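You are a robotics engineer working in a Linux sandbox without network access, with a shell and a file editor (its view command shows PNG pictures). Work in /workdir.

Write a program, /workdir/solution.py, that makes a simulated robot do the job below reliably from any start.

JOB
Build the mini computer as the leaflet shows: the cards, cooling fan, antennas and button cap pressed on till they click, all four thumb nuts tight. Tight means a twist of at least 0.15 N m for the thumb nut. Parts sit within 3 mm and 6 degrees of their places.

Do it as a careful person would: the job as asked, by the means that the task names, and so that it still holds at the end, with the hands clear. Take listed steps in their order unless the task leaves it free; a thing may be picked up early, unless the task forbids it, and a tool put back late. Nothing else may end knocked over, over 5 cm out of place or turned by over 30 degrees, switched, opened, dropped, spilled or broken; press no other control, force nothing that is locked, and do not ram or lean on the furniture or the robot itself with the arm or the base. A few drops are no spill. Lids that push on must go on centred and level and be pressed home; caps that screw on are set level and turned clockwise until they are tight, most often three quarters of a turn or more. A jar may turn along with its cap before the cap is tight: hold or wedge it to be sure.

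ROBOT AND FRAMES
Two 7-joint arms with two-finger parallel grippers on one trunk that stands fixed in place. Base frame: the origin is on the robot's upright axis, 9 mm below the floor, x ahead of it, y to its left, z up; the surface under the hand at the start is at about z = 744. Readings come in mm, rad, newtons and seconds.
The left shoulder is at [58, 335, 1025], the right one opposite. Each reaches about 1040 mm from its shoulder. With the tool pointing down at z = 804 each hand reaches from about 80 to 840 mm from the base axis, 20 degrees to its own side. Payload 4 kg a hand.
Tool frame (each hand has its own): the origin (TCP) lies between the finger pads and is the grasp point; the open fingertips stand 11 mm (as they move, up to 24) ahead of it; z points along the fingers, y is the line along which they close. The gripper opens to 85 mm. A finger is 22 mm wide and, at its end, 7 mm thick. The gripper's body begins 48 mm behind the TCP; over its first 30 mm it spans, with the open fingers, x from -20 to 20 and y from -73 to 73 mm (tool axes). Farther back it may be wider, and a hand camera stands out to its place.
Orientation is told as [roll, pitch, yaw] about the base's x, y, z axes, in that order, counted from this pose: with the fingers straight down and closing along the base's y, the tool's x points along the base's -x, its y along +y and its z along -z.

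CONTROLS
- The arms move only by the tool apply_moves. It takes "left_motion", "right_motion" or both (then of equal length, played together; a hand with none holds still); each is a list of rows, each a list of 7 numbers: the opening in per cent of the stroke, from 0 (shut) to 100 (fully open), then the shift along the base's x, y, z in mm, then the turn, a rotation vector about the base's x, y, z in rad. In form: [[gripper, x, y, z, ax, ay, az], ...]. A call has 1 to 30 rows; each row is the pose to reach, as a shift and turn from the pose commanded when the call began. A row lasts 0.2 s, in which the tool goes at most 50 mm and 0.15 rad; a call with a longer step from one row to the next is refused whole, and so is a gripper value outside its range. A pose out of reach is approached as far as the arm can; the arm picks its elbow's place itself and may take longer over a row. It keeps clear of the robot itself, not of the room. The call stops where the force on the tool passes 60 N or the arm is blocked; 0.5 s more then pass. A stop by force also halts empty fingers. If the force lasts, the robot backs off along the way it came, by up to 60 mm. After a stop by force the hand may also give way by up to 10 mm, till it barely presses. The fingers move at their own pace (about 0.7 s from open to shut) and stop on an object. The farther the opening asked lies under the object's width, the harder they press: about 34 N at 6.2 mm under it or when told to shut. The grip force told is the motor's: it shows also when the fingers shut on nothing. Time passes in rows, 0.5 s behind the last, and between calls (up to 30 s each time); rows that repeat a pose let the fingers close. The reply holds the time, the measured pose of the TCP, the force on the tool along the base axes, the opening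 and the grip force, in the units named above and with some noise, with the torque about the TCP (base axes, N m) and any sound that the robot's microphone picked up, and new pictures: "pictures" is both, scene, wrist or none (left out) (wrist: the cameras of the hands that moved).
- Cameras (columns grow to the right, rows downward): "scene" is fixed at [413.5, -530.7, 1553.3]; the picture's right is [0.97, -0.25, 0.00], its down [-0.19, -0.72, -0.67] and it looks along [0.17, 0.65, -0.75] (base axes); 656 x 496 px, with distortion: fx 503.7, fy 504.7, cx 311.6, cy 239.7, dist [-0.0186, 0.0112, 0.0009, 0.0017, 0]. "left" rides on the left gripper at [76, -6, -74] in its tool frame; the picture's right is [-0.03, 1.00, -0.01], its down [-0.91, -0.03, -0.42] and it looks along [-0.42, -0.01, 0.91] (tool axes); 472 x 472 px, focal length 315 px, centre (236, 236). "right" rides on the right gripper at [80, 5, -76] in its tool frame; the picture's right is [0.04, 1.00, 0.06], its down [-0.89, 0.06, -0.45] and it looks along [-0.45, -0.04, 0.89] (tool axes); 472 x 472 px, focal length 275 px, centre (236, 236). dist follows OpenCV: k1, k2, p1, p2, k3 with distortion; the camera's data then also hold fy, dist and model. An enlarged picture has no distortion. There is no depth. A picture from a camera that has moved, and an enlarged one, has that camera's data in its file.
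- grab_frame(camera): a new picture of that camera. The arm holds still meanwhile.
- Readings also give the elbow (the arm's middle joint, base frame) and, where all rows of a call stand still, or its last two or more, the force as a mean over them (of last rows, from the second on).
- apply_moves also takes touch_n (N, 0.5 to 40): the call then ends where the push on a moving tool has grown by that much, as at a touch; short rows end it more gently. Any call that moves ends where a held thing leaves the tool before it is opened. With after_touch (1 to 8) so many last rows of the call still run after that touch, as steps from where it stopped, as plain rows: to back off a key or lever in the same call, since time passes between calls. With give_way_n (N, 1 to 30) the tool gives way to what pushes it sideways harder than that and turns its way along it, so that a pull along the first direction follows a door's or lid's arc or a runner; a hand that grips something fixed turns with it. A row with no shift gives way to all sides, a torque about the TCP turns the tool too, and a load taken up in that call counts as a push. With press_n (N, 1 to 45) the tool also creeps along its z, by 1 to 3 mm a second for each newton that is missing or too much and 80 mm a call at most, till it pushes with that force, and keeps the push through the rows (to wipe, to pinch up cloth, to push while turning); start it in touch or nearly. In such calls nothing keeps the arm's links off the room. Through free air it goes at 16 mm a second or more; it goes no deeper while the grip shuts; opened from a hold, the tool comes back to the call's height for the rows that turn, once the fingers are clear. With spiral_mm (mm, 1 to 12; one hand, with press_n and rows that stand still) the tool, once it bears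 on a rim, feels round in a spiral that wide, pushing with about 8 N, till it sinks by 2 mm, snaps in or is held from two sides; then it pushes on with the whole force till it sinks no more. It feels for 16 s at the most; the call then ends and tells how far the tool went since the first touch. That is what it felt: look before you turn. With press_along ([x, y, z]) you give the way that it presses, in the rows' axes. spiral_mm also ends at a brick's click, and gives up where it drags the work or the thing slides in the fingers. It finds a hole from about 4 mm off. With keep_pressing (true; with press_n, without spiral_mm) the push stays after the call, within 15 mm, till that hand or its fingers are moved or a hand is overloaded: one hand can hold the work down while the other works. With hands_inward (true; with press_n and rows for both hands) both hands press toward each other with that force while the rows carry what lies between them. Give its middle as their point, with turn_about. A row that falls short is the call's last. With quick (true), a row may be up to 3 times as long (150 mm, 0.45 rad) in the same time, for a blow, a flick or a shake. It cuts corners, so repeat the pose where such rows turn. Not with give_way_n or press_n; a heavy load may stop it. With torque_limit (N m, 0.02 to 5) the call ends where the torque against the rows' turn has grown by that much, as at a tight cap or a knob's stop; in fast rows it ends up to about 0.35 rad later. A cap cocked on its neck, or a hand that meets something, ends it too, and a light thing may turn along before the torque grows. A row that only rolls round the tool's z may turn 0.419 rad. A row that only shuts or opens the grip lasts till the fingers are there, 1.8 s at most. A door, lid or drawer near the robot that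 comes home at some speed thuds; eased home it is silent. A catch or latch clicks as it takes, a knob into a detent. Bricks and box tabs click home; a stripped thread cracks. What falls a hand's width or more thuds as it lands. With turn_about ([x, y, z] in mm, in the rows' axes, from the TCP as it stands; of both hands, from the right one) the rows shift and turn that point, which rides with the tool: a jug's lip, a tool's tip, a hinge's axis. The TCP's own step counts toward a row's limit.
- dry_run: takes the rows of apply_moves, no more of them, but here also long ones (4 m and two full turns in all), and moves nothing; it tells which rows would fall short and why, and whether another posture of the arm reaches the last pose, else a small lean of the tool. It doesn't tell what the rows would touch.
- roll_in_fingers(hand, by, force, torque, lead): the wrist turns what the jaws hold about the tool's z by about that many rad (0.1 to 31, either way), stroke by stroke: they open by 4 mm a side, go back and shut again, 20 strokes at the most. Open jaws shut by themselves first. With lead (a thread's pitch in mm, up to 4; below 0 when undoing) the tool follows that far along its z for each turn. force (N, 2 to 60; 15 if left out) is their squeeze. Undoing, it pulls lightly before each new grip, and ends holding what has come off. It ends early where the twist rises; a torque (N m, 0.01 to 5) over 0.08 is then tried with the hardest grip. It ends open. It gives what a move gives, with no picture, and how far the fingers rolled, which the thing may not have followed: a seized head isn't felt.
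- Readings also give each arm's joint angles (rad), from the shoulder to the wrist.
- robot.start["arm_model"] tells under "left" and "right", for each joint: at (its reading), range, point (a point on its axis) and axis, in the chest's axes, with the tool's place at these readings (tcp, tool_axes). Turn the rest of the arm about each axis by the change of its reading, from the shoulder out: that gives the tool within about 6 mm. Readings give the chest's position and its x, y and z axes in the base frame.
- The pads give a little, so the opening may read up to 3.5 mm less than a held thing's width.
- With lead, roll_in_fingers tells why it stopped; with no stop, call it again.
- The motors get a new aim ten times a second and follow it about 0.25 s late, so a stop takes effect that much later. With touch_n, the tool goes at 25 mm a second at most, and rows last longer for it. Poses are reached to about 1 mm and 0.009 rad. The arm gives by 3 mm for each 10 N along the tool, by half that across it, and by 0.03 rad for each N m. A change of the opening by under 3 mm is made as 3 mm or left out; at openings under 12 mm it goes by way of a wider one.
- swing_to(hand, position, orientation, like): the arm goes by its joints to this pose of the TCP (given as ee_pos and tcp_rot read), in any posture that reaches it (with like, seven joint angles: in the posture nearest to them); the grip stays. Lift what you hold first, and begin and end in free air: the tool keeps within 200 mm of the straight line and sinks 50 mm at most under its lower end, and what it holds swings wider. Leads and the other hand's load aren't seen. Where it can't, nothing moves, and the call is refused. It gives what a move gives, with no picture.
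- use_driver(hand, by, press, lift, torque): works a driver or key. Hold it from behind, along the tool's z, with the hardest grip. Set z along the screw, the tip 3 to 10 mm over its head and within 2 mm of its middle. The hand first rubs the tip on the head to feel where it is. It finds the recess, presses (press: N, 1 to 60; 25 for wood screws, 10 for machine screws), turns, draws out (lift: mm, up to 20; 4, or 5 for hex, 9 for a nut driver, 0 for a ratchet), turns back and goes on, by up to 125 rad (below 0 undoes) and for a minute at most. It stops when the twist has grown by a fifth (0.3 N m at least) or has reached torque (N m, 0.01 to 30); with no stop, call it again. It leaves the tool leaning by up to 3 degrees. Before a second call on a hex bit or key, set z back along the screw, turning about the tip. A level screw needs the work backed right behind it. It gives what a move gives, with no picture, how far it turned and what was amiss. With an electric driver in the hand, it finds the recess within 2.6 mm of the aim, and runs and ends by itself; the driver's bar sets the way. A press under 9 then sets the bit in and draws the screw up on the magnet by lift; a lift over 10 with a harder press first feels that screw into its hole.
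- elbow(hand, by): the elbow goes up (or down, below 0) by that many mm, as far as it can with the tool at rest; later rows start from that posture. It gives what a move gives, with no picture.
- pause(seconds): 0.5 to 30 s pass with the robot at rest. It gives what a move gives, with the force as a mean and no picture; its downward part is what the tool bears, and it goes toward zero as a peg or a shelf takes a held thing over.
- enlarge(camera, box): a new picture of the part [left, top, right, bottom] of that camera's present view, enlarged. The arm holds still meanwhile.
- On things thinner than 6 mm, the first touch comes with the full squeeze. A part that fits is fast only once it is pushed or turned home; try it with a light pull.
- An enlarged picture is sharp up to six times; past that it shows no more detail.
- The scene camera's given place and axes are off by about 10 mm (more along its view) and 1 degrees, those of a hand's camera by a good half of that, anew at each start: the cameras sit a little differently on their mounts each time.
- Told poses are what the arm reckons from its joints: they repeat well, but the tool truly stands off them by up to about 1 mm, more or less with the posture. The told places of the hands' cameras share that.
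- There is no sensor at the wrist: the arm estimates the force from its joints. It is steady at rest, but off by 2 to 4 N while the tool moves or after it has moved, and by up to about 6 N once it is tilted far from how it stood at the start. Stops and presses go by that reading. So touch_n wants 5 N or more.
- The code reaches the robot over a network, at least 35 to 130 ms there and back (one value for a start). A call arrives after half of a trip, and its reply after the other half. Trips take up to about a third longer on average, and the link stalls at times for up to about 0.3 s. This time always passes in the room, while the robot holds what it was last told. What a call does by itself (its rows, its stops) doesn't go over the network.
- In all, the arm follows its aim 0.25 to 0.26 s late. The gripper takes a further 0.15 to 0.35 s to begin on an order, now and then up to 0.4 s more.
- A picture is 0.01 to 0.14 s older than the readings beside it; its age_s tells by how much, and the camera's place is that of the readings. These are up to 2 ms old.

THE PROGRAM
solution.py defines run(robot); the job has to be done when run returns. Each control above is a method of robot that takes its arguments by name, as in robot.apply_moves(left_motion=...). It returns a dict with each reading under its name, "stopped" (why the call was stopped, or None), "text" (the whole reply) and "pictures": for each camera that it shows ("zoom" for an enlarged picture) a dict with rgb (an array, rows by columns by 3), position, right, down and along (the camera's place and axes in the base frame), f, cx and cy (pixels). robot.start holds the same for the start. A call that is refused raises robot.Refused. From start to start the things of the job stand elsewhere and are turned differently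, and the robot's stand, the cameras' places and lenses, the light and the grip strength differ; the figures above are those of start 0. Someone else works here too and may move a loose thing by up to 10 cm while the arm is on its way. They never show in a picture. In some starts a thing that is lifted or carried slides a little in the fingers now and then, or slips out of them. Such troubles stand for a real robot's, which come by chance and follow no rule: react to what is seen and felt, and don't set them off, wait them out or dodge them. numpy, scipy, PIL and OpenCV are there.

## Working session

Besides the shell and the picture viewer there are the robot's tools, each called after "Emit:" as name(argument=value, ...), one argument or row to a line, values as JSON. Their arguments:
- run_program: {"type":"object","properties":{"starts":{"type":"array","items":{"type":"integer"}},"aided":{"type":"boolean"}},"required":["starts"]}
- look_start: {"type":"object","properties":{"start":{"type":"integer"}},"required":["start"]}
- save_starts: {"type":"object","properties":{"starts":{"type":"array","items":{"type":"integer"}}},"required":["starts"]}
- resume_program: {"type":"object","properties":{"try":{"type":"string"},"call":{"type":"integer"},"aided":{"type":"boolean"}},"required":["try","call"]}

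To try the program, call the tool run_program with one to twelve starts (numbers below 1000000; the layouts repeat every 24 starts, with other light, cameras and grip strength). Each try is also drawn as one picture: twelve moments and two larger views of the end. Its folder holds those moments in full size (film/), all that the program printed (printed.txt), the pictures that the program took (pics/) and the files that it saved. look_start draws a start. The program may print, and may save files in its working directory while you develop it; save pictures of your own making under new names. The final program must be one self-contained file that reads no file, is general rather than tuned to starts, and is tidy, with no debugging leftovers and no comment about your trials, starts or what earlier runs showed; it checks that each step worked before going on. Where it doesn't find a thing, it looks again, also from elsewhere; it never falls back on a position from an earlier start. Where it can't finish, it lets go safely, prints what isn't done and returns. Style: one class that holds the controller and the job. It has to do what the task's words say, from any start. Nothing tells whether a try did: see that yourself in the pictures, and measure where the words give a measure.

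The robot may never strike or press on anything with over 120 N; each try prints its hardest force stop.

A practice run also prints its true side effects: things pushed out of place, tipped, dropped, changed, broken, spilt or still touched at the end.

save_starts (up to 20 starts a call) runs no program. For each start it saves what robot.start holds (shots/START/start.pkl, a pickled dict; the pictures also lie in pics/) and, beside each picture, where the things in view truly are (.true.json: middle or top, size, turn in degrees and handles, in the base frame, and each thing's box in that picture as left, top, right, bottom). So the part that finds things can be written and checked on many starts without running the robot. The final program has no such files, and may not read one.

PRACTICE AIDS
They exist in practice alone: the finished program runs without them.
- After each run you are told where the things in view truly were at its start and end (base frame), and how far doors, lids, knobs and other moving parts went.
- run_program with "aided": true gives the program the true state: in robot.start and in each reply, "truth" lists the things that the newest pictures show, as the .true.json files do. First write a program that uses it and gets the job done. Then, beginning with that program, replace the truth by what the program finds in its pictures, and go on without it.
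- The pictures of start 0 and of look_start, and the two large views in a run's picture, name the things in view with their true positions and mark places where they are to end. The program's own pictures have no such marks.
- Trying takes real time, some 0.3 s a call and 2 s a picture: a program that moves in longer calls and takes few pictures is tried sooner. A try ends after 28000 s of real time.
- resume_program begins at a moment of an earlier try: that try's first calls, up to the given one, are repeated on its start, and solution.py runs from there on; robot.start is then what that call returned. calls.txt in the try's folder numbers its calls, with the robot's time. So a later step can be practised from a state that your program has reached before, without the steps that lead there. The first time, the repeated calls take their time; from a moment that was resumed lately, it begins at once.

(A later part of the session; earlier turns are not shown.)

```bash
cd /workdir && cat src/h_job.py src/y_dev.py src/z_run.py
```

```text
    # ------------------------------------------------------------ the steps of the leaflet

    def built(self, *kinds):
        """The part of the computer so far that is of the first of these kinds."""
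        return next(part for kind in kinds for part in self.all(kind) if part.seat)

    def seats(self, step, on=None):
        on = on or self.built(step.on)
        poses = likenesses(on.kind, on.pose) if step is LEAFLET[0] else [on.pose]
        return [seat for pose in poses
                for seat in likenesses(step.kind, pose @ frame(step.place * self.scale, turn(step.yaw * Z)))]

    def suits(self, grasp, step):
        return grasp.tries > 0 and any(self.effort_at(seat, grasp, step.entry) < np.inf for seat in self.seats(step))

    def best_seat(self, hand, step):
        grasp, seats, now = self.held[hand], self.seats(step), self.carried(hand, self.tool(hand)).pose
        costs = [self.effort_at(seat, grasp, step.entry - 8) + 0.05 * norm(turn_of(seat @ inv(now))) for seat in seats]
        if min(costs) == np.inf:
            raise RuntimeError(f"the {step.kind} lies badly in the fingers")
        return seats[np.argmin(costs)]

    def topmost_plate(self):
        return self.built(*reversed(PLATES))

    def lookout(self, hand, seat, mark):
        """A pose near the seat from which the camera sees the mark and the topmost plate, past what the hand holds."""
        grasp, balls, plate = self.held[hand], self.balls(hand), self.topmost_plate()
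        over = moved(seat @ inv(grasp.in_hand), (self.table_z + 100 - seat[2, 3]) * Z)
        points, best = corners(posed(grasp.part, seat)), (np.inf, pulled_in(self.shoulder[hand], moved(over, 80 * Z)))
        ring = [turn(angle * Z) @ X * (20 + radius(grasp.part)) * far for angle in turns(8) for far in (1, 1.5)]
        for up, aside in product((0, 70), [0 * X, *ring]):
            tool = pulled_in(self.shoulder[hand], moved(over, up * Z + aside))
            if self.reaches(hand, tool):
                view, things = self.imagined(hand, tool), [*self.things, self.carried(hand, tool)]
                cost = sum(weight * doubt(view, seen, [other for other in things if other.pose is not seen.pose], points)
                           for weight, seen in ((1, mark), (0.3, plate))) * (1 + norm(up * Z + aside) / 300)
                if cost < best[0] and self.room(hand, tool, balls) > 10:
                    best = (cost, tool)
        self.log("lookout", best[0], (best[1] - over)[:3, 3])  #DEV
        return best[1]

    def locate_work(self, views, reach):
        """Measures where the computer stands, by its topmost plate; tells whether it is within that reach of its place."""
        plate = self.topmost_plate()
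        for far, step, swing in ((0, 1.5, 0), (12, 3, 0.1), (130, 8, 0.7)):
            if far <= reach:
                found = search(views, plate, far, step, swing, self.beside(plate))
                others = [posed(o, found.pose @ inv(plate.pose) @ o.pose) if o.seat else o for o in self.beside(plate)]
                seen = fit(views, found, (3, 3, 0, 0, 0, .03), 2.5, others)
                self.log("work", plate.kind, (seen.pose - plate.pose)[:2, 3], turn_of(seen.pose @ inv(plate.pose))[2] * 57.3, seen.score, seen.quality, len(seen.edge.found))  #DEV
                if seen.quality > 0.65:
                    change = seen.pose @ inv(plate.pose)
                    for part in self.things:
                        part.pose = change @ part.pose if part.seat else part.pose
                    return True
        return False

    def check_work(self, hand):
        """Makes sure where the computer stands, if enough of it is in the hand's view."""
        view, plate = self.picture(hand), self.topmost_plate()
        self.log("doubt", doubt(view, plate, self.beside(plate), corners(plate)))  #DEV
        if doubt(view, plate, self.beside(plate), corners(plate)) < 0.8 and not self.locate_work([view], 12):
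            if self.helping or not self.locate_work(self.look_round(middle(plate)), 130):
                raise RuntimeError("the computer can't be made out")
            raise RuntimeError("the computer isn't where it was")

    def sight_seat(self, hand, step):
        """Measures the seat, and the hold, from close by."""
        on = self.built(step.on)
        kind = "posts" if step.on == "base plate" and step is not LEAFLET[0] else on.kind
        seat = self.best_seat(hand, step)
        self.travel(hand, self.lookout(hand, seat, thing(kind, on.pose, on.scale)))
        self.check_hold(hand)
        self.check_work(hand)
        if kind in ("posts", "heat sink"):
            view = self.picture(hand, seat[:3, 3] + step.entry * Z, radius(self.held[hand].part) + 15)
            others = [*self.beside(on), self.carried(hand, view.tool)]
            seen = fit([view], thing(kind, on.pose, on.scale), (1, 1, 0, 0, 0, 0.01 * (step.kind in FOLDS)), 1.8, others)
            self.log("mark", kind, (seen.pose - on.pose)[:2, 3], turn_of(seen.pose @ inv(on.pose))[2] * 57.3, seen.quality, len(seen.edge.found))  #DEV
            if seen.quality > 0.5:
                on.pose = seen.pose
        return self.best_seat(hand, step)

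    def press_till_click(self, hand, clicks):
        for force in (22, 35, 41, 45):
            if self.clicks > clicks or self.press(hand, force, give_way_n=2):
                break
            self.log("press", force, self.tool(hand)[:3, 3], self.reading[hand + "_force"])  #DEV
        return self.clicks > clicks

    def feel_home(self, hand, tool, step):
        """Lowers the tool to the pose that seats the part, feeling round where it catches; tells whether it got there."""
        clicks, entry, last = self.clicks, step.entry * self.scale, not self.held[hand].tries
        if not self.feel(hand, moved(tool, (entry + 4) * Z), 3):
            self.feel(hand, moved(tool, -3 * Z), 2 + entry / 50)
        self.log("touch", (self.tool(hand) - tool)[:3, 3], self.reading[hand + "_force"])  #DEV
        for again in (False, True):
            if self.clicks == clicks and (again or (self.tool(hand) - tool)[2, 3] > np.clip(entry - 3, 2, 3)):
                self.press(hand, 10, spiral_mm=4.5 if last else 2.5)
                self.log("spiral", (self.tool(hand) - tool)[:3, 3], self.reading[hand + "_force"])  #DEV
            is_in = (self.tool(hand) - tool)[2, 3] < max(entry - 10, np.clip(entry - 3, 2, 3.5)) or self.clicks > clicks
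            if step.fixing != "click" or not (is_in or last):
                return is_in
            if self.press_till_click(hand, clicks):
                return True
        return False

    def insert(self, hand, step):
        """Puts the part in the hand on its seat and lets go of it there."""
        grasp, seat = self.held[hand], self.sight_seat(hand, step)
        part, tool = grasp.part, seat @ inv(grasp.in_hand)
        self.travel(hand, moved(tool, (step.entry * self.scale + 12) * Z))
        grasp.tries -= 1
        if not self.feel_home(hand, tool, step) or not is_width(self.width(hand), grasp.width):
            raise RuntimeError(f"the {part.kind} doesn't go into its seat")
        if step is LEAFLET[0]:  # the board settles which end of the base plate is which
            self.built(step.on).pose = seat @ frame(-step.place * self.scale)
        part.seat, part.grasp, part.fixed = step, grasp, step.fixing == "click"
        self.let_go(hand, moved(seat, -step.short * self.scale * (step.fixing != "thread") * Z))

    def fingertips_on(self, hand, point, axes):
        """Sets the shut fingers on a point from above."""
        self.grip(hand, 0)
        tool = touching(point, axes)
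        self.travel(hand, moved(tool, 14 * Z))
        if not self.feel(hand, moved(tool, -14 * Z)):
            raise RuntimeError("the fingertips found nothing to press on")
        self.log("fingertips", (self.tool(hand) - tool)[:3, 3], self.reading[hand + "_force"])  #DEV

    def look_at_seat(self, part):
        """How a part that has been put on its seat really lies.  If it isn't there at all, it counts as lost."""
        hand = part.grasp.hand
        views = self.close_ups(hand, part, part.pose @ inv(part.grasp.in_hand))
        if part.kind not in PLATES:
            self.check_work(hand)
        seen = measure(views, part, self.beside(part))
        seen.proud = (middle(seen) - middle(part))[2]
        self.log("seated", part.kind, middle(seen) - middle(part), slant(seen) * 57.3, seen.score, seen.quality, *measure.info)  #DEV
        if merit(seen) < 0.12 or norm((middle(seen) - middle(part))[:2]) > 6:
            self.lose(part)
            raise RuntimeError(f"the {part.kind} isn't on its seat")
        return seen

    def nudge(self, part, reach):
        """With the fingertips, presses a part till it clicks, or rubs it about lightly so that it sinks off a rim."""
        hand, clicks = part.grasp.hand, self.clicks
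        self.fingertips_on(hand, spot(part, crown(part.shape) * Z), (part.pose @ inv(part.grasp.in_hand))[:3, :3])
        if part.seat.fixing == "click":
            part.fixed = self.press_till_click(hand, clicks)
        else:
            here = moved(self.tool(hand), -1.2 * Z)
            self.follow(hand, [here, *(moved(here, turn(k * PI / 4 * Z) @ X * reach) for k in range(10)), here, here])
            self.log("rubbed", (self.tool(hand) - here)[:3, 3], self.reading[hand + "_force"])  #DEV
        self.rise(hand, 70, 20)

    def secure(self, part):
        """Makes sure that a part is down on its seat.  One that stays well above it is to be taken off again."""
        seen, clicking = self.look_at_seat(part), part.seat.fixing == "click"
        for reach in (1.8, 3.0) if part.seat.fixing else ():
            if seen.proud < 7 and not part.fixed and (clicking or seen.proud > 0.9):
                self.nudge(part, reach)
                seen = self.look_at_seat(part)
        if seen.proud > 3 and not part.fixed:
            part.seat, part.pose = None, seen.pose
        if seen.proud > (0.8 if clicking else 3) and not part.fixed:
            raise RuntimeError(f"the {part.kind} doesn't go home")

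    def bracings(self, base, point):
        """Ways for one hand to turn a nut at that point while the other holds the top plate down, well clear of it."""
        shut = hand_balls(0)
        for hand, helper in OTHER.items():
            upright = tool_pose(point, heading(self.shoulder[hand] - point))
            turning = self.arm_balls(hand, upright, TURNING_HAND)
            places = spot(base, BRACING_POINTS) if self.reaches(hand, moved(upright, 50 * Z)) else ()
            for place, tilt, side, yaw in product(places, (0.8, 0.62, 0.45), (0, 0.7, -0.7, 1.4), (0, 1.5, -1.5)):
                away = heading(self.shoulder[helper] - place) - HANDS[helper] * side
                tool = touching(place, tool_pose(place, away + yaw, turn(away * Z) @ Y * tilt)[:3, :3])
                if self.reaches(helper, moved(tool, 20 * Z), 1.3) and self.room(helper, moved(tool, 10 * Z), shut) > 8:
                    cost = 10 * tilt + 4 * abs(side) - min(gap_between(self.arm_balls(helper, tool, shut), turning), 50)
                    if cost < 0:
                        yield Record(hand=hand, point=place, axes=tool[:3, :3], cost=cost)

    def tighten(self, nut):
        """Turns a nut down its post until it is tight, while the other hand keeps the computer from turning along."""
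        grasps = {grasp.hand: grasp for grasp in reversed(self.grasps(nut, holds(nut, (0,))))}
        ways = sorted((way for way in self.bracings(self.built("base plate"), middle(nut)) if way.hand in grasps), key=cost_of)
        if not ways:
            raise RuntimeError("there is no room for both hands at the thumb nut")
        bracing = ways[2 * self.attempt % len(ways)]
        grasp, hand = grasps[bracing.hand], bracing.hand
        self.log("brace", hand, -bracing.cost, bracing.point, yaw_and_lean(frame(axes=bracing.axes)))  #DEV
        self.fingertips_on(OTHER[hand], bracing.point, bracing.axes)
        self.press(OTHER[hand], 14, keep_pressing=True)
        self.helping = OTHER[hand]
        self.reach_round(grasp)
        for _ in range(7):
            reply = self.call("roll_in_fingers", hand=hand, by=20.0, lead=1.0, torque=TIGHT)
            self.log("rolled", (self.tool(hand) @ grasp.in_hand - nut.pose)[:3, 3], self.reading[OTHER[hand] + "_force"])  #DEV
            if reply["stopped"]:
                break
        self.opening[hand] = self.width(hand)
        self.rise(hand, 60)
        self.dismiss_helper()
        nut.grasp, nut.pose[2, 3] = grasp, self.seats(nut.seat)[0][2, 3] - nut.seat.short * self.scale
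        seen = self.look_at_seat(nut)
        if seen.proud > 3:
            nut.pose = seen.pose
        if seen.proud > 3 or not any(word in (reply["stopped"] or "") for word in ("torque asked", "too hard")):
            raise RuntimeError("the thumb nut doesn't get tight")

    def dismiss_helper(self):
        """Takes one of two hands that have worked together away from the other."""
        hand = OTHER[self.helping] if self.held[self.helping] else self.helping
        self.helping = OTHER[hand]
        self.move(hand, self.tool(hand) @ frame(-40 * Z), pace=12)
        self.park(hand)
        self.helping = None

    def is_workable(self, base, spare):
        """Whether the hands can tighten a nut on each post of the base plate, with some way to spare."""
        points = spot(base, [(*post, 85) for post in POSTS])
        sweep = np.array([(*point + up * Z, 108) for point in points for up in (95, 165)])
        return (clearance(sweep, self.all("leaflet") + self.all("walls")) > spare
                and all(any(self.reaches(hand, tool_pose(point + (spare, 0, 63), PI)) for hand in HANDS) for point in points)
                and all(any(way.cost < -0.85 * spare for way in self.bracings(base, point)) for point in points))

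    def place_base(self):
        """The leaflet's first step: the base plate, drawn nearer if its posts are out of reach."""
        for base in self.all("base plate"):
            if base.seat and self.is_workable(base, 12):
                return
            base.seat = None
        if self.holder():
            self.put_aside(self.holder())
        base = self.loose("base plate")[0]
        if not self.is_workable(base, 20):
            goals = (pose for poses in self.free_spots(base, base.pose[:3, :3], base.pose[:3, 3], 12) for pose in poses
                     if self.is_workable(posed(base, pose), 28))
            plan = next(filter(None, (self.plan(base, [goal]) for goal in goals)), None)
            if not plan:
                raise RuntimeError("there is no room for the base plate within reach")
            self.log("base move", (plan.goal - base.pose)[:3, 3], turn_of(plan.goal @ inv(base.pose)), plan.hand, plan.cost)  #DEV
            self.take(plan)
            self.set_down(plan.hand, plan.goal)
        views, base.seat = self.look_round(middle(base), count=2), True
        if not self.locate_work(views, 130):
            self.lose(base)
            raise RuntimeError("the base plate isn't where it was")

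    def holder(self):
        return next((hand for hand in HANDS if self.held[hand]), None)

    def choose(self, step):
        """The grasp that gets a part for the step to its seat, or else into the other hand, or else to lie better."""
        parts = self.loose(step.kind)
        plans = [plan for plan in (self.plan(part, self.seats(step), step.entry) for part in parts) if plan]
        if plans:
            return min(plans, key=cost_of)
        for part in sorted(parts, key=lambda part: len(part.balked)):
            grasps, near = self.grasps(part, [*holds(part, steps(1.2, 0.15)), *pinches(part)]), self.clearing(part)
            self.log("grasps", len(grasps))  #DEV
            for grasp in grasps:
                if self.meeting(grasp, step, near):
                    return grasp
            if place := self.resting_place(grasps, near):
                return place.grasp
        self.rake(parts[0])
        self.lose(parts[0])
        raise RuntimeError(f"neither hand can take the {step.kind}")

    def fetch(self, step):
        """Gets a part for the step into a hand, in a hold that suits its seat.  Returns that hand."""
        for _ in range(10):
            hand = self.holder()
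            if not hand:
                grasp = self.choose(step)
                self.log("plan", grasp.hand, grasp.tries, grasp.cost, grasp.part.pose[:3, 3], *yaw_and_lean(grasp.part.pose @ inv(grasp.in_hand)), grasp.width)  #DEV
                self.take(grasp)
            elif self.suits(self.held[hand], step):
                return hand
            elif taking := self.meeting(self.held[hand], step, self.clearing(None)):
                self.hand_over(taking)
            else:
                self.put_aside(hand)
        raise RuntimeError(f"no hand gets the {step.kind} to its seat")

    def carry_out(self, step):
        if sum(bool(part.seat) for part in self.things) < 2:
            self.place_base()
        if not any(part.seat is step for part in self.things):
            self.insert(self.fetch(step), step)
        part = next(part for part in self.things if part.seat is step)
        if step.fixing == "thread":
            self.snapshot("tighten")  #DEV
            self.tighten(part)
        elif not part.fixed:
            self.secure(part)
        part.fixed = True

    def to_do(self):
        return [step for step in LEAFLET if not any(part.seat is step and part.fixed for part in self.things)]

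    def recover(self):
        """Notes what has slipped out of the hands and brings them into free air."""
        for hand, grasp in self.held.items():
            if grasp and not is_width(self.width(hand), grasp.width):
                self.lose(self.carried(hand, self.tool(hand)))
                self.held[hand] = None
        for hand in HANDS:
            by = max(self.table_z + 170 - self.tool(hand)[2, 3], 45 * bool(self.helping))
            if hand != self.helping and by > 10:
                self.rise(hand, by)
        if self.helping:
            self.dismiss_helper()

    def insist(self, action, *arguments):
        """Does something, and again after tidying up if it goes wrong."""
        for self.attempt in range(ATTEMPTS):
            try:
                if self.attempt:
                    self.recover()
                    self.snapshot("again")  #DEV
                return action(*arguments)
            except RuntimeError as trouble:
                self.log("TROUBLE", trouble)  #DEV
                print(f"Setback: {trouble}.")
        raise RuntimeError(f"{ATTEMPTS} attempts have failed")

    def build(self):
        try:
            self.insist(self.survey)
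            for _ in range(2 * len(LEAFLET)):
                for step in self.to_do()[:1]:
                    self.done = [s is step for s in LEAFLET].index(True); self.snapshot(step.kind)  #DEV
                    self.insist(self.carry_out, step)
        except RuntimeError as trouble:
            print(f"Stopped: {trouble}.")
        undone = ", ".join(step.kind for step in self.to_do())
        print(f"Not done: {undone}." if undone else "The computer is built.")
        try:
            self.insist(self.withdraw)
        except RuntimeError:
            print("The hands stay where they are.")

    def withdraw(self):
        """Sets down what the hands still hold and takes them clear of the work."""
        self.recover()
        if self.holder():
            self.put_aside(self.holder())
        for hand in HANDS:
            self.park(hand)
    def trace(self, control, arguments, reply):  #DEV
        self.calls = getattr(self, "calls", 0) + 1  #DEV
        self.truth = reply.get("truth")  #DEV
        extra = [l for l in reply["text"].split("\n") if not l.startswith(("t:", "left_", "right_", "chest", "taken", "left joints", "right joints")) and "times; it" not in l]  #DEV
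        hand = "left" if "left_motion" in arguments or arguments.get("hand") == "left" or arguments.get("camera") == "left" else "right"  #DEV
        if control == "pause": hand = getattr(self, "last_hand", hand)  #DEV
        self.last_hand = hand  #DEV
        r = self.reading  #DEV
        with open("trace.txt", "a") as f:  #DEV
            print(self.calls, control, hand, {k: (len(v) if "motion" in k else v) for k, v in arguments.items()}, "t", r["t"], r[hand + "_ee_pos"], r[hand + "_tcp_rot"], "F", r[hand + "_force"], "T", r[hand + "_torque"], "w", r[hand + "_grip_width"], r[hand + "_finger_force"], "q", r[hand + "_joint angles"], r[hand + "_elbow"], extra or "", file=f)  #DEV
        if extra and control != "elbow": self.log(control, " | ".join(extra).replace("the force on the tool changed by as much as was asked", "TOUCH").replace("; the commanded pose now lies on the row's line, as far along as the tool got", ""))  #DEV
    def log(self, *words):  #DEV
        with open("log.txt", "a") as f, np.printoptions(precision=2, suppress=True, linewidth=200):  #DEV
            print(f"[{getattr(self, 'calls', 0)} v{getattr(self, 'nview', 0) - 1}]", *(round(float(w), 2) if isinstance(w, (float, np.floating)) else str(w).replace("np.float64", "").replace("array", "") for w in words), file=f)  #DEV
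    def keep(self, view):  #DEV
        import pickle  #DEV
        view.number = getattr(self, "nview", 0); self.nview = view.number + 1  #DEV
        with open("views.pkl", "ab") as f:  #DEV
            pickle.dump({**vars(view), "cache": {}, "rgb": cv2.imencode(".png", view.rgb)[1], "call": self.calls, "truth": getattr(self, "truth", None), "held": [(t.part.kind, t.in_hand, t.part.scale) for t in [self.held[view.hand]] if t], "width": self.width(view.hand), "things": [(t.kind, t.pose, t.scale) for t in self.things]}, f)  #DEV
    def snapshot(self, name):  #DEV
        import pickle  #DEV
        d = {k: v for k, v in vars(self).items() if k not in ("robot", "reading")}  #DEV
        for t in [*self.things, self.table]: vars(t).pop("edge", None)  #DEV
        pickle.dump(d, open(f"state_{self.calls:04d}.pkl", "wb")); self.log("=====", name)  #DEV
    def restore(self, text):  #DEV
        import pickle, base64, zlib  #DEV
        vars(self).update(pickle.loads(zlib.decompress(base64.b64decode(text)))); self.nview = 0  #DEV


def run(robot):
    ComputerBuilder(robot).build()
```

```bash
cd /workdir && cat src/f_survey.py
```

```text
    # ------------------------------------------------------------ finding the things

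    def picture_from(self, hand, eye, point, height=430):
        self.travel(hand, self.aimed(hand, np.r_[point[:2], self.table_z], np.r_[eye[:2], self.table_z + height], 0))
        return self.picture(hand)

    def overview(self):
        """Pictures of the whole table from high up.  The wall's side comes last, once the wall has been found."""
        views = [self.picture_from("right", eye, point) for eye, point in (
            ((490, -130), (470, -90)), ((690, -110), (790, -80)), ((690, -380), (770, -430)), ((500, -420), (480, -470)))]
        views += [self.picture_from("left", eye, point) for eye, point in (
            ((490, 130), (470, 110)), ((690, 120), (790, 110)))]
        if not self.table:
            self.find_room(views)
        for x, ahead in ((690, 90), (500, -20)):
            y = min(spot(self.table, (0, 600, 0))[1] - 210, 500)
            views.append(self.picture_from("left", (x, y), (x + ahead, y + 40)))
        y = np.clip(spot(self.table, (-300, 600, 0))[1] - 170, 330, 560)
        self.rest["left"] = tool_pose((470 - 0.21 * y, y, 1040), PI + (y - 330) / 460)
        for view in views:
            view.blockers, view.cache = view.blockers + self.all("leaflet"), {}
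        return views

    def find_room(self, views):
        """The table, the walls at its back and left, and the leaflet's stand."""
        table = thing("table", frame((640, 0, self.table_z)), 1.0)
        self.table = search(views, table, 440, 20, 0.6, axes=np.diag([0.35, 1, 1]))
        leaflet = thing("leaflet", self.table.pose @ frame((200, 0, 0), turn(-PI / 3 * Y)), 1.0)
        self.things += [thing("walls", self.table.pose, 1.0), search(views, leaflet, 400, 16, 0.3)]

    def calibrate(self, views):
        """Finds the three plates and looks at them from all round, to learn the cameras' errors and the table's height."""
        self.take_stock(PLATES, views, lambda part: merit(part) + max(merit(sighting(view, part)) for view in views))
        plates = [part for part in self.things if part.kind in PLATES]
        if len(plates) < 2:
            raise RuntimeError("the plates can't be found")
        for hand, side in HANDS.items():
            point = min((plate.pose[:3, 3] for plate in plates), key=lambda p: norm(p[:2] - (500, 200 * side)))
            for number, yaw in enumerate((-1.9, -1.9, -0.7, -0.7, 0.7, 0.7, 1.9, 1.9)):
                for angle in PI * number + 0.9 * (number // 2) + np.array([0, 0.7, -0.7, 1.4, -1.4]):
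                    eye = point + turn(angle * Z) @ (150, 0, 220 + 90 * (number % 3 == 0))
                    tool = self.aimed(hand, point, eye, yaw)
                    if tool[2, 3] > self.table_z + 125 and self.is_lookout(hand, tool):
                        self.travel(hand, tool)
                        views.append(self.picture(hand, point, 110))
                        break
        for _ in range(3):
            agreeing = adjust(views, plates, self.correction)
        self.table_z, self.scale = plates[0].pose[2, 3], plates[0].scale
        self.things = [other for other in self.things if other.kind not in PLATES]
        self.log("calibration", agreeing, adjust.info, len(views), [(c[:3, 3], 1000 * turn_of(c)) for c in self.correction.values()], self.table_z, self.scale * 100)  #DEV
        if agreeing < 5:
            raise RuntimeError("the pictures of the plates don't agree")

    def size_up_leaflet(self, views):
        views, leaflet = [posed(view, view.pose, blockers=view.blockers[:1], cache={}) for view in views], self.all("leaflet")[0]
        pose = moved(leaflet.pose, (self.table_z + 4 - leaflet.pose[2, 3]) * Z)
        seen = max((fit(views, search(views, posed(leaflet, pose, scale=1 + more), 30, 5, 0.05), (5, 5, 1, 0, 0, .02), 4)
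                    for more in steps(0.05, 0.01)), key=merit)
        self.log("leaflet", (seen.pose - leaflet.pose)[:3, 3], seen.scale, seen.score, seen.quality)  #DEV
        leaflet.pose, leaflet.scale = seen.pose, seen.scale

    def take_stock(self, kinds, views, rating=merit):
        """Notes the standing things of some kinds.  Where they look alike, the best match gets the place."""
        found = [part for kind in kinds for part in self.find(kind, views)]
        self.log("stock", *[f"{p.kind[:4]} {rating(p):.2f}" for p in sorted(found, key=rating, reverse=True)[:sum(STOCK[k] for k in kinds) + 3]])  #DEV
        for part in sorted(found, key=rating, reverse=True):
            if self.missing(part.kind) and self.is_free(part, []) and rating(part) > 0.05:
                self.things.append(part)

    def missing(self, kind):
        return STOCK[kind] - len(self.all(kind))

    def is_lookout(self, hand, tool):
        return self.reaches(hand, tool) and self.room(hand, tool, self.balls(hand)) > 30 and self.route(hand, tool)

    def ground(self, point):
        """The height of what a thing at that point would stand on: the tray, or else the table."""
        trays = [tray for tray in self.all("tray") if distances(tray, [(*point[:2], self.table_z + 4)]) < 0]
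        return self.table_z + TRAY_HEIGHT * self.scale * bool(trays)

    def all(self, kind):
        return [other for other in self.things if other.kind == kind]

    def standing(self, kind, point, yaw=0.0):
        z = self.ground(point) if kind != "tray" else self.table_z
        z += (z - self.table_z) * (kind == "processor")  # on the tray it has a stand as high as the tray is thick
        return thing(kind, frame((*point[:2], z), turn(yaw * Z)), self.scale)

    def find(self, kind, views):
        """What may be standing things of a kind: in the tray's holders if it is kept there, else anywhere on the table."""
        step = float(np.clip(norm(SHAPES[kind].high[:2]) / 11, 2.5, 10))
        swing, peaks, found = PI / FOLDS.get(kind, np.inf), [], []
        if kind in ON_TRAY and self.all("tray"):
            reach, places = 3 * step, [at(pose, np.multiply((x, y, 0), self.scale)) for x, y, *_ in TRAY_HOLDERS
                                       for pose in likenesses("tray", self.all("tray")[0].pose)]
        else:
            reach, places = 24 * step, tiles(self.table, 40 * step)
        for place in places:
            peaks += matches(views, self.standing(kind, place), reach, step, swing, count=3)
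        for peak in sorted(peaks, key=lambda peak: -peak.score)[:60]:
            if len(found) < 2 * STOCK[kind] + 4 and peak.score > 0.1 and self.is_free(peak, found):
                ways = [self.standing(kind, peak.pose[:3, 3], heading(peak.pose[:3, 0]) + angle)
                        for angle in turns(4)[:4 // FOLDS.get(kind, 4)]]
                ways = [search(views, way, 2.5 * step, step / 2, min(swing, 2 * step / radius(way)), self.things) for way in ways]
                found.append(max((fit(views, way, (3, 3, 0, 0, 0, 0.05 * (swing > 0)), 3, self.things) for way in ways), key=merit))
                found[-1].score *= plainness(views, found[-1], self.things)
        return found

    def find_fallen(self, kind, views, places, reach, tilts):
        """Unknown things of a kind near the places, on whatever face and on whatever they lie, the likeliest first."""
        model = thing(kind, np.eye(4), self.scale)
        step, peaks = float(np.clip(radius(model) / 9, 3, 10)), []
        most = 0.2 if kind in PLATES else PI / 2 if kind in ENDS_ALIKE else PI
        for place, tilt, view in product(places, [tilt for tilt in tilts if -most < tilt <= most], views):
            part = posed(model, frame(axes=turn(tilt * Y)))
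            part.pose = moved(part.pose, (*place[:2], self.table_z + 8 + np.ptp(corners(part)[:, 2]) / 2) - middle(part))
            if in_picture(view, project(view, middle(part))[0], -30):
                swing = PI / (2 if tilt % PI else FOLDS.get(kind, np.inf))
                peaks += [at_best_depth([view, *(v for v in views if v is not view)], peak, np.arange(-12, 85, step))
                          for peak in matches([view], part, reach, step, swing, count=3) if peak.score > 0.15]
        found = []
        for peak in sorted(peaks, key=lambda peak: -peak.score):
            if len(found) < 12 and not any(apart(peak, p.peak) < 2 * step for p in found) and self.support(peak, 8):
                part = fit_freely(views, peak, step, 0.5 * (kind not in PLATES), self.things)
                found.append(posed(part, righted(part), peak=peak, score=part.score * self.support(part, min(reach / 7, 8))))
        found = sorted((part for part in found if part.score), key=merit, reverse=True)
        self.log(kind, [(middle(p).round().tolist(), round(slant(p) * 57.3), round(p.score, 2), round(p.quality, 2)) for p in found[:4]])  #DEV
        return found

    def support(self, part, error):
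        """How well a part could lie at its pose: 0 if it floats or sticks in something, 1 if it can't even topple."""
        points = np.r_[[middle(part)], part_balls(part)[:, :3]]
        gaps = np.min([points[:, 2] - self.table_z, *(distances(other, points) for other in self.things)], 0)
        if abs(gaps.min()) > error or gaps[0] < 0:
            return 0.0
        feet = (points - points[0])[gaps < max(gaps.min(), 0) + error]
        return 1.0 if (feet @ (turn(np.outer(turns(12), Z)) @ X).T).max(0).min() > -error else 0.6

    def on_table(self, points, margin):
        return (abs(at(inv(self.table.pose), points)[..., :2]) < self.table.shape.high[:2] - margin).all()

    def is_free(self, part, more):
        """Whether the part's place is on the table and not taken by something else."""
        foot = part.pose[:3, 3]
        column = np.array([(*foot[:2], self.table_z + z, 0) for z in (1, 10, 20)])
        others = [other for other in [*self.things, *more] if other.kind != "tray"]
        return self.on_table(foot, 10) and clearance(column, others) > 5

    def beside(self, part):
        return [other for other in self.things if other is not part]

    def lose(self, part):
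        self.things = self.beside(part)
        self.lost.append(part)

    def look_round(self, point, half=None, count=3):
        """Pictures from several sides: of the table round a point, or close-ups that show `half` mm round it."""
        hand = min(HANDS, key=lambda hand: norm(point - self.shoulder[hand]) + 200 * bool(self.held[hand]))
        views, heights = [], (point[2] + 200, point[2] + 280) if half else (self.table_z + 340, self.table_z + 420)
        if not self.held[hand]:
            self.grip(hand, WIDE_OPEN)
        for height, angle in product(heights, (1.6, -1.6, 0, PI, 0.8, -0.8, 2.4, -2.4)):
            eye = point * (1, 1, 0) + turn((heading(self.shoulder[hand] - point) + angle) * Z) @ (115, 0, height)
            tool = self.aimed(hand, point, eye, 0)
            is_new = all(norm((self.imagined(hand, tool).pose - view.pose)[:2, 3]) > 60 for view in views)
            if len(views) < count and is_new and self.is_lookout(hand, tool):
                self.travel(hand, tool)
                views.append(self.picture(hand, point if half else None, half))
        if not views:
            raise RuntimeError("no camera gets a view of the place")
        return views

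    def review(self, views):
        """Notes which of the loose things that the pictures should show well are no longer there."""
        for part in [part for part in self.things if part.kind in HOLDS and not part.seat]:
            others = self.beside(part)
            showing = [view for view in views if in_picture(view, project(view, corners(part))[0], 10).all()
                       and hidden(view, corners(part), [*view.blockers, *others]).mean() < 0.6]
            if len(showing) > 1 and fit(showing, part, (2, 2, 0, 0, 0, .03), 3, others).quality < 0.3:
                self.log("gone", part.kind, middle(part))  #DEV
                self.lose(part)

    def hunt(self, kind, views, area):
        """Looks closely at whatever in an area may be a missing thing of that kind, until one of them is."""
        reach = 16 * np.clip(radius(thing(kind, None, self.scale)) / 9, 3, 10)
        places, tried, found = tiles(area, 1.9 * reach), [], []
        for guess in self.find_fallen(kind, views, places, reach, steps(PI, PI if kind == "processor" else PI / 2)):
            if len(tried) < 3 and all(norm(middle(guess) - place) > 20 for place in tried) \
                    and not any(merit(part) > 0.35 for part in found):
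                tried.append(middle(guess))
                close = self.look_round(middle(guess), radius(guess) + 30)
                found += self.find_fallen(kind, close, tried[-1:], 25, steps(PI, PI / 8))
        self.things += sorted((part for part in found if merit(part) > 0.23), key=merit)[-1:]

    def loose(self, kind):
        """The parts of a kind that are still to be built in, after a search for what has been moved or has slipped."""
        while self.lost:
            part = self.lost.pop(0)
            if self.missing(part.kind):
                point = np.r_[middle(part)[:2], self.table_z]
                views = self.look_round(point)
                self.review(views)
                self.hunt(part.kind, views, thing("surroundings", frame(point), 1.0))
        if all(part.seat for part in self.all(kind)):
            self.hunt(kind, self.overview(), self.table)
        parts = [part for part in self.all(kind) if not part.seat]
        if not parts:
            raise RuntimeError(f"the {kind} can't be found")
        return parts

    def survey(self):
        if self.table and self.things[2:] and getattr(self, "resumed", 0): return  #DEV
        self.things, self.table = [], None
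        views = self.overview()
        self.calibrate(list(views))
        self.size_up_leaflet(views)
        for kinds in (PLATES, ["tray"], ["heat sink"], ["cooling fan"], ["memory stick"]):
            self.take_stock(kinds, views)
        for tray in self.all("tray"):  # the memory sticks tell its two ends apart
            if sum(at(inv(tray.pose), middle(part))[0] for part in self.all("memory stick")) > 0:
                tray.pose = moved(tray.pose, twist=PI * Z)
        for kinds in (["network card"], ["storage card"], ["processor"], ["spacer", "antenna"], ["thumb nut"], ["button cap"]):
            self.take_stock(kinds, views)
```

```bash
cd /workdir && cat src/c_vision.py
```

```text
# ---------------------------------------------------------------- fitting models to pictures

def project(view, points):
    """Array columns and rows of points in a picture, and their depths."""
    local = (points - view.pose[:3, 3]) @ view.pose[:3, :3]
    depth = np.maximum(local[..., 2], 1.0)
    return local[..., :2] * (view.f / depth)[..., None] + view.centre - 0.5, depth


def in_picture(view, pixels, margin=3):
    return ((pixels > margin) & (pixels < np.array(view.rgb.shape[1::-1]) - 1 - margin)).all(-1)


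def crossings(part, points, eye):
    """For each point and each piece of the part: does the piece lie between the point and the eye?"""
    back = inv(part.pose)
    local = at(back, points) / part.scale
    ray = (at(back, eye) / part.scale - local + 1e-9)[:, None]
    start, half = local[:, None] - part.shape.centres, part.shape.halves
    a, b = (-half - start) / ray, (half - start) / ray
    enter, leave = np.maximum(np.minimum(a, b).max(2), 0), np.minimum(np.maximum(a, b).min(2), 1)
    nearest = np.clip(-dot(start[..., :2], ray[..., :2]) / dot(ray[..., :2], ray[..., :2]), enter, leave)
    beside = norm(start[..., :2] + nearest[..., None] * ray[..., :2], axis=2) > half[:, 0]
    return (enter < leave) & ~(beside & part.shape.rounds)


def hidden(view, points, others):
    eye = view.pose[:3, 3]
    covered = np.zeros(len(points), bool)
    rays = unit(points - eye)
    for other in others:
        near = norm(np.cross(rays, middle(other) - eye), axis=1) < radius(other)
        if near.any():
            covered[near] |= crossings(other, points[near], eye).any(1)
    return covered


def outline(view, part, others=(), margin=3):
    """The part's edges that the picture should show: places, directions, outward normals, paints."""
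    edges, axes, eye = part.shape.edges, part.pose[:3, :3].T, view.pose[:3, 3]
    points = spot(part, edges[:, :3])
    along, a, b, sort = edges[:, 3:6] @ axes, edges[:, 6:9] @ axes, edges[:, 9:12] @ axes, edges[:, 12]
    sight = unit(eye - points)
    out = unit(np.cross(along, sight))
    out[dot(out, np.where(sort[:, None] == MARKING, b, a + b)) < 0] *= -1
    points = points + out * edges[:, 13:14] * part.scale
    seen = np.select([sort == CORNER, sort == MARKING], [dot(a, sight) * dot(b, sight) < 0, dot(a, sight) > 0.25], True)
    seen &= (abs(dot(along, sight)) < 0.97) & in_picture(view, project(view, points)[0], margin)
    index = np.flatnonzero(seen)
    beside = points[index] + 0.3 * (out[index] + sight[index])
    own = crossings(part, beside, eye) & (np.arange(len(part.shape.centres)) != edges[index, 15:16])
    index = index[~own.any(1) & ~hidden(view, beside + sight[index], others)]
    return Record(points=points[index], along=along[index], out=out[index], paint=edges[index, 14].astype(int),
                  pixel=project(view, points[index])[1] / view.f)


def blocked(view):
    """A coarse mask of where the fingers, and what they hold, are in the way."""
    if "mask" not in view.cache:
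        rows, columns = np.mgrid[2:view.rgb.shape[0]:4, 2:view.rgb.shape[1]:4]
        rays = np.c_[(np.c_[columns.ravel(), rows.ravel()] - view.centre) / view.f, np.ones(rows.size)]
        view.cache["mask"] = hidden(view, at(view.pose, 500 * rays), view.blockers).reshape(rows.shape)
    return view.cache["mask"]


def slopes(view, paint, shrink):
    """Directions in which a paint fades, in the picture shrunk by a factor; weak ones are shorter than 1."""
    if (paint, shrink) not in view.cache:
        rows, columns = (side // shrink for side in view.rgb.shape[:2])
        small, mask = (cv2.resize(image.astype(np.float32), (columns, rows), interpolation=cv2.INTER_AREA)
                       for image in (view.rgb[:rows * shrink, :columns * shrink], blocked(view)))
        level = np.log(cv2.GaussianBlur(small, (0, 0), 0.8) + 10) @ MIXES[paint]
        slope = 1e-6 - np.dstack([cv2.Sobel(level, -1, 1, 0), cv2.Sobel(level, -1, 0, 1)]) / 8
        slope *= (mask < 0.3)[..., None] / (norm(slope, axis=2, keepdims=True) + 0.04)
        view.cache[paint, shrink] = np.pad(slope, ((1, 1), (1, 1), (0, 0)))
    return view.cache[paint, shrink]


def likeness(views, part, shifts, step, others=()):
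    """How well the part's outline matches the pictures at each of the shifts, from 0 to 1."""
    total, count, most = np.zeros(len(shifts)), np.zeros(len(shifts)), 16
    for view in views:
        pixel, depth = project(view, middle(part))
        slack = abs(shifts).max() + radius(part)
        if depth < 40 or not in_picture(view, pixel, -slack * view.f / depth):
            continue
        edge = outline(view, part, others, margin=-np.inf)
        shrink = int(np.clip(round(step * view.f / depth), 1, 24))
        keep = np.arange(0, len(edge.points), 1 + len(edge.points) // 160)
        most = max(most, len(keep))
        for paint in np.unique(edge.paint[keep]):
            some = keep[edge.paint[keep] == paint]
            points, field = edge.points[some], slopes(view, paint, shrink)
            normals = unit((edge.out[some] @ view.pose[:3, :3])[:, :2]).astype(np.float32)
            local = ((points - view.pose[:3, 3]) @ view.pose[:3, :3]).astype(np.float32).T[:, :, None] \
                + (shifts @ view.pose[:3, :3]).astype(np.float32).T[:, None]
            zoom = float(view.f / shrink) / np.maximum(local[2], 1)
            column, row = (np.clip(local[k] * zoom + float(view.centre[k] / shrink + 1), 0, field.shape[1 - k] - 1)
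                           .astype(np.int32) for k in (0, 1))
            slope = field.reshape(-1, 2).take(row * field.shape[1] + column, axis=0)
            match = slope[..., 0] * normals[:, :1] + slope[..., 1] * normals[:, 1:]
            total += (match ** 2 if paint == STEEL else np.maximum(match, 0) ** 2).sum(0)
            count += (match != 0).sum(0)
    return total / np.maximum(count, 0.7 * most)


def matches(views, part, reach, step, swing=0.0, others=(), axes=np.eye(3), count=1):
    """The best separate matches among shifts along the first two axes and turns about the third."""
    shifts = np.array(list(product(steps(reach, step), repeat=2))) @ axes[:2]
    poses = [moved(part.pose, twist=angle * axes[2], about=middle(part))
             for angle in steps(swing, 1.5 * step / radius(part))]
    scores = np.array([likeness(views, posed(part, pose), shifts, step, others) for pose in poses])
    found = []
    for _ in range(count):
        angle, shift = np.unravel_index(scores.argmax(), scores.shape)
        found.append(posed(part, moved(poses[angle], shifts[shift]), score=scores.max()))
        scores[:, norm(shifts - shifts[shift], axis=1) < 5 * step] = 0
    return found


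def search(views, part, reach, step, swing=0.0, others=(), axes=np.eye(3)):
    """The best match near the part's pose, narrowed down to about a millimetre."""
    while True:
        part = matches(views, part, reach, step, swing, others, axes)[0]
        if step < 1.6:
            return part
        reach, step, swing = 1.3 * step, step / 2.5, min(swing, 2 * step / radius(part))


def edge_offsets(view, part, reach, others):
    """Adds to the outline where the picture has edges near it (mm outward) and how much each looks the part."""
    edge = outline(view, part, [*view.blockers, *others], margin=6)
    if not len(edge.points):
        edge.offsets = edge.weights = np.zeros((0, 4))
        return edge
    pitch = np.maximum(0.8 * edge.pixel, reach / 16)[:, None]
    across = (pitch * np.arange(-19, 20))[:, :, None, None] * edge.out[:, None, None]
    along = (pitch * np.arange(-2, 3) * 1.2)[:, None, :, None] * edge.along[:, None, None]
    pixels = project(view, edge.points[:, None, None] + across + along)[0].reshape(len(pitch), -1, 2)
    colours = cv2.remap(view.rgb, pixels.astype(np.float32), None, cv2.INTER_LINEAR, borderMode=cv2.BORDER_REPLICATE)
    colours = colours.reshape(len(pitch), 39, 5, 3).mean(2)
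    slope = norm(colours[:, 2:] - colours[:, :-2], axis=2)
    before, here, after = slope[:, :-2], slope[:, 1:-1], slope[:, 2:]
    logs = np.log(colours + 10)
    fall = logs[:, :-4] - logs[:, 4:]
    contrast = np.where(edge.paint[:, None] == STEEL, abs(fall).mean(2), dot(fall, MIXES[edge.paint][:, None]))
    offsets = pitch * (np.arange(-17, 18) + 0.5 * (after - before) / np.maximum(2 * here - before - after, 1e-6))
    peak = (here >= before) & (here > after) & (here > 3) & (abs(offsets) < np.maximum(reach, 3 * pitch))
    weights = peak * np.clip((contrast - 0.04) / (abs(contrast) + 0.15), 0, 1)
    best = np.argsort(-weights, axis=1)[:, :4]
    edge.weights = np.take_along_axis(weights, best, 1)
    edge.offsets = np.where(edge.weights > 0, np.take_along_axis(offsets, best, 1), 1e3)
    return edge


def joined(edges):
    return Record(**{key: np.concatenate([vars(edge)[key] for edge in edges]) for key in vars(edges[0])})


def solve(edge, jacobian, reach, freedom, so_far):
    """The change of parameters that lays the outline on the picture's edges; freedom is their prior spread."""
    noise = 0.08 + 0.35 * edge.pixel
    prior = 1 / np.maximum(freedom, 1e-7) ** 2
    change = np.zeros(len(freedom))
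    for width in reach * 0.6 * 0.72 ** np.arange(9):
        misses = edge.offsets - (jacobian @ change)[:, None]
        belief = edge.weights * np.exp(-0.5 * (misses / np.maximum(width, 1.5 * noise)[:, None]) ** 2)
        belief /= belief.sum(1, keepdims=True) + 0.1
        trust = 0.15 / noise ** 2
        normal = (jacobian.T * (trust * belief.sum(1))) @ jacobian + np.diag(prior)
        pull = jacobian.T @ (trust * dot(belief, misses)) - prior * (so_far + change)
        change += np.linalg.solve(normal, pull)
    misses = edge.offsets - (jacobian @ change)[:, None]
    edge.found = ((abs(misses) < 0.15 + 2 * noise[:, None]) & (edge.weights > 0.12)).any(1)
    edge.miss = np.take_along_axis(misses, abs(misses).argmin(1)[:, None], 1)[:, 0]  #DEV
    edge.normal = normal  #DEV
    return change


def fit(views, part, freedom, reach=3.0, others=(), axes=np.eye(3)):
    """Refines a part's pose.  freedom: how far it may shift along and turn about the axes.

    The result's quality is the share of its outline that the pictures confirm."""
    freedom, so_far = np.asarray(freedom, float), np.zeros(6)
    for width in (reach, max(reach / 2.5, 1.0), 0.8):
        edge = joined([edge_offsets(view, part, width, others) for view in views])
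        lever = np.cross(edge.points - middle(part), edge.out)
        change = solve(edge, np.c_[edge.out @ axes.T, lever @ axes.T], width, freedom, so_far)
        so_far += change
        part = posed(part, moved(part.pose, change[:3] @ axes, change[3:] @ axes, middle(part)))
    part.quality = edge.found.sum() / max(len(edge.found), 14)
    part.edge = edge  #DEV
    return part


def at_best_depth(views, part, depths, others=()):
    """The part, shifted toward the first picture's camera by the distance at which all pictures agree best."""
    shifts = np.outer(depths, unit(views[0].pose[:3, 3] - middle(part)))
    scores = likeness(views, part, shifts, depths[1] - depths[0], others)
    return posed(part, moved(part.pose, shifts[scores.argmax()]), score=scores.max())


def merit(part):
    return part.score * part.quality


def measure(views, part, others):
    """A part's pose from close pictures taken from two sides.  It is held to stand level unless it plainly doesn't."""
    swing = 0.08 * (part.kind in FOLDS or slant(part) > 0.3)
    starts = [search(views, part, 6, 1.5, swing, others),
              at_best_depth(views, search(views[:1], part, 9, 1.5, swing, others), steps(12, 1.0), others)]
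    free = fit(views, max(starts, key=lambda start: start.score), (3, 3, 3, .06, .06, swing), 2.5, others)
    level = posed(free, moved(free.pose, twist=turn_between(free.pose[:3, 2], Z), about=middle(free)))
    level = fit(views, level, (3, 3, 3, 0, 0, swing), 1.5, others)
    measure.info = (slant(free) * 57.3, free.quality, level.quality)  #DEV
    return level if slant(free) < 0.2 and level.quality > free.quality - 0.08 else free


def sighting(view, part):
    """A plate as one picture shows it, whatever the error of the camera's mount."""
    if not in_picture(view, project(view, middle(part))[0], 20):
        return posed(part, part.pose, score=0.0, quality=0.0)
    sight = view.pose[:3, 3] - middle(part)
    starts = [matches([view], posed(part, moved(part.pose, share * sight)), 30, 5, 0.1)[0] for share in steps(0.12, 0.04)]
    start = at_best_depth([view], search([view], max(starts, key=lambda start: start.score), 5, 2.5, 0.04), steps(12, 2))
    return fit([view], start, (8, 8, 30, .02, .02, .05), 5)


def fit_freely(views, part, step, tilt, others=()):
    """Fits a part that may lie at any slant up to tilt, starting from a pose that is right to about a step."""
    slants = [moved(part.pose, twist=(a, b, 0), about=middle(part)) for a, b in product(steps(tilt, 0.25), repeat=2)]
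    part = max((matches(views, posed(part, pose), step, step / 2, step / radius(part), others)[0] for pose in slants),
               key=lambda found: found.score * (1 - 0.1 * norm(turn_of(found.pose @ inv(part.pose)))))
    for reach in (step, step / 2):
        part = fit(views, part, (3, 3, 4, .15, .15, .1), reach, others)
    part.score = likeness(views, part, np.zeros((1, 3)), 1.0, others)[0] * plainness(views, part, others)
    return part


def plainness(views, part, others):
    """1 if at least half of a part's outline is in plain view, and less if the other things hide more of it."""
    shown, whole = (sum(len(outline(view, part, hiding).points) for view in views) for hiding in (others, ()))
    return min(1, 2 * shown / (whole + 1))


def doubt(view, part, others, points):
    """How uncertain, in mm, a fit to this picture would leave the level position of points on the part."""
    edge = outline(view, part, [*view.blockers, *others], margin=8)
    rows = np.c_[edge.out[:, :2], np.cross(edge.points - middle(part), edge.out)[:, 2]] / edge.pixel[:, None]
    covariance = inv(rows.T @ rows + np.diag([0.01, 0.01, 100]))
    levers = [np.c_[np.eye(2), np.cross(Z, point - middle(part))[:2]] for point in points]
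    return max(np.trace(lever @ covariance @ lever.T) for lever in levers) ** 0.5


def adjust(views, parts, corrections):
    """Finds the errors of the cameras' mounts, the level that the parts lie on, their poses and their common scale.

    Returns how many sightings agree with the result, for the camera that has fewer of them."""
    sightings = []
    for view, (number, part) in product(views, enumerate(parts)):
        seen = sighting(view, part)
        if seen.quality > 0.55:
            edge = edge_offsets(view, seen, 0.8, ())
            edge.offsets += dot(edge.points - view.pose[:3, 3], edge.out)[:, None]
            sightings.append((view, number, edge, at(inv(seen.pose), edge.points) / seen.scale,
                              edge.out @ view.pose[:3, :3]))
    if not sightings:
        return 0
    freedom = np.array([6, 6, 8, .012, .012, .012] * 2 + [20, 0.05] + [30, 30, 0.1] * len(parts))
    for reach in (40, 15, 5, 3):
        edges, rows = [], []
        for view, number, edge, model, sides in sightings:
            camera, part = view.told @ corrections[view.hand], parts[number]
            local, out = at(inv(camera), spot(part, model)), sides @ camera[:3, :3].T
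            lever = spot(part, model) - part.pose[:3, 3]
            edges.append(Record(offsets=edge.offsets - dot(local, sides)[:, None], weights=edge.weights,
                                pixel=edge.pixel + 0.6))
            rows.append(np.zeros((len(model), len(freedom))))
            first = 6 * list(corrections).index(view.hand)
            rows[-1][:, first:first + 6] = -np.c_[sides, np.cross(local, sides)]
            rows[-1][:, 12:14] = np.c_[out[:, 2], dot(lever, out)]
            rows[-1][:, 14 + 3 * number:17 + 3 * number] = np.c_[out[:, :2], np.cross(lever, out)[:, 2]]
        so_far = np.zeros(len(freedom))
        so_far[:12] = np.ravel([(c[:3, 3], turn_of(c)) for c in corrections.values()])
        edge = joined(edges)
        change = solve(edge, np.concatenate(rows), reach, freedom, so_far)
        for hand, error in zip(corrections, change[:12].reshape(2, 6)):
            corrections[hand] = corrections[hand] @ frame(error[:3], turn(error[3:]))
        for part, (x, y, yaw) in zip(parts, change[14:].reshape(-1, 3)):
            part.pose, part.scale = moved(part.pose, (x, y, change[12]), yaw * Z), part.scale * (1 + change[13])
    for view in views:
        view.pose = view.told @ corrections[view.hand]
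    adjust.info = (len(sightings), round(float(np.median(abs(edge.miss))), 2), round(float(edge.found.mean()), 2))  #DEV
    shares = [found.mean() for found in np.split(edge.found, np.cumsum([len(row) for row in rows[:-1]]))]
    return min(sum(share > 0.7 for share, (view, *_) in zip(shares, sightings) if view.hand == hand) for hand in corrections)
```

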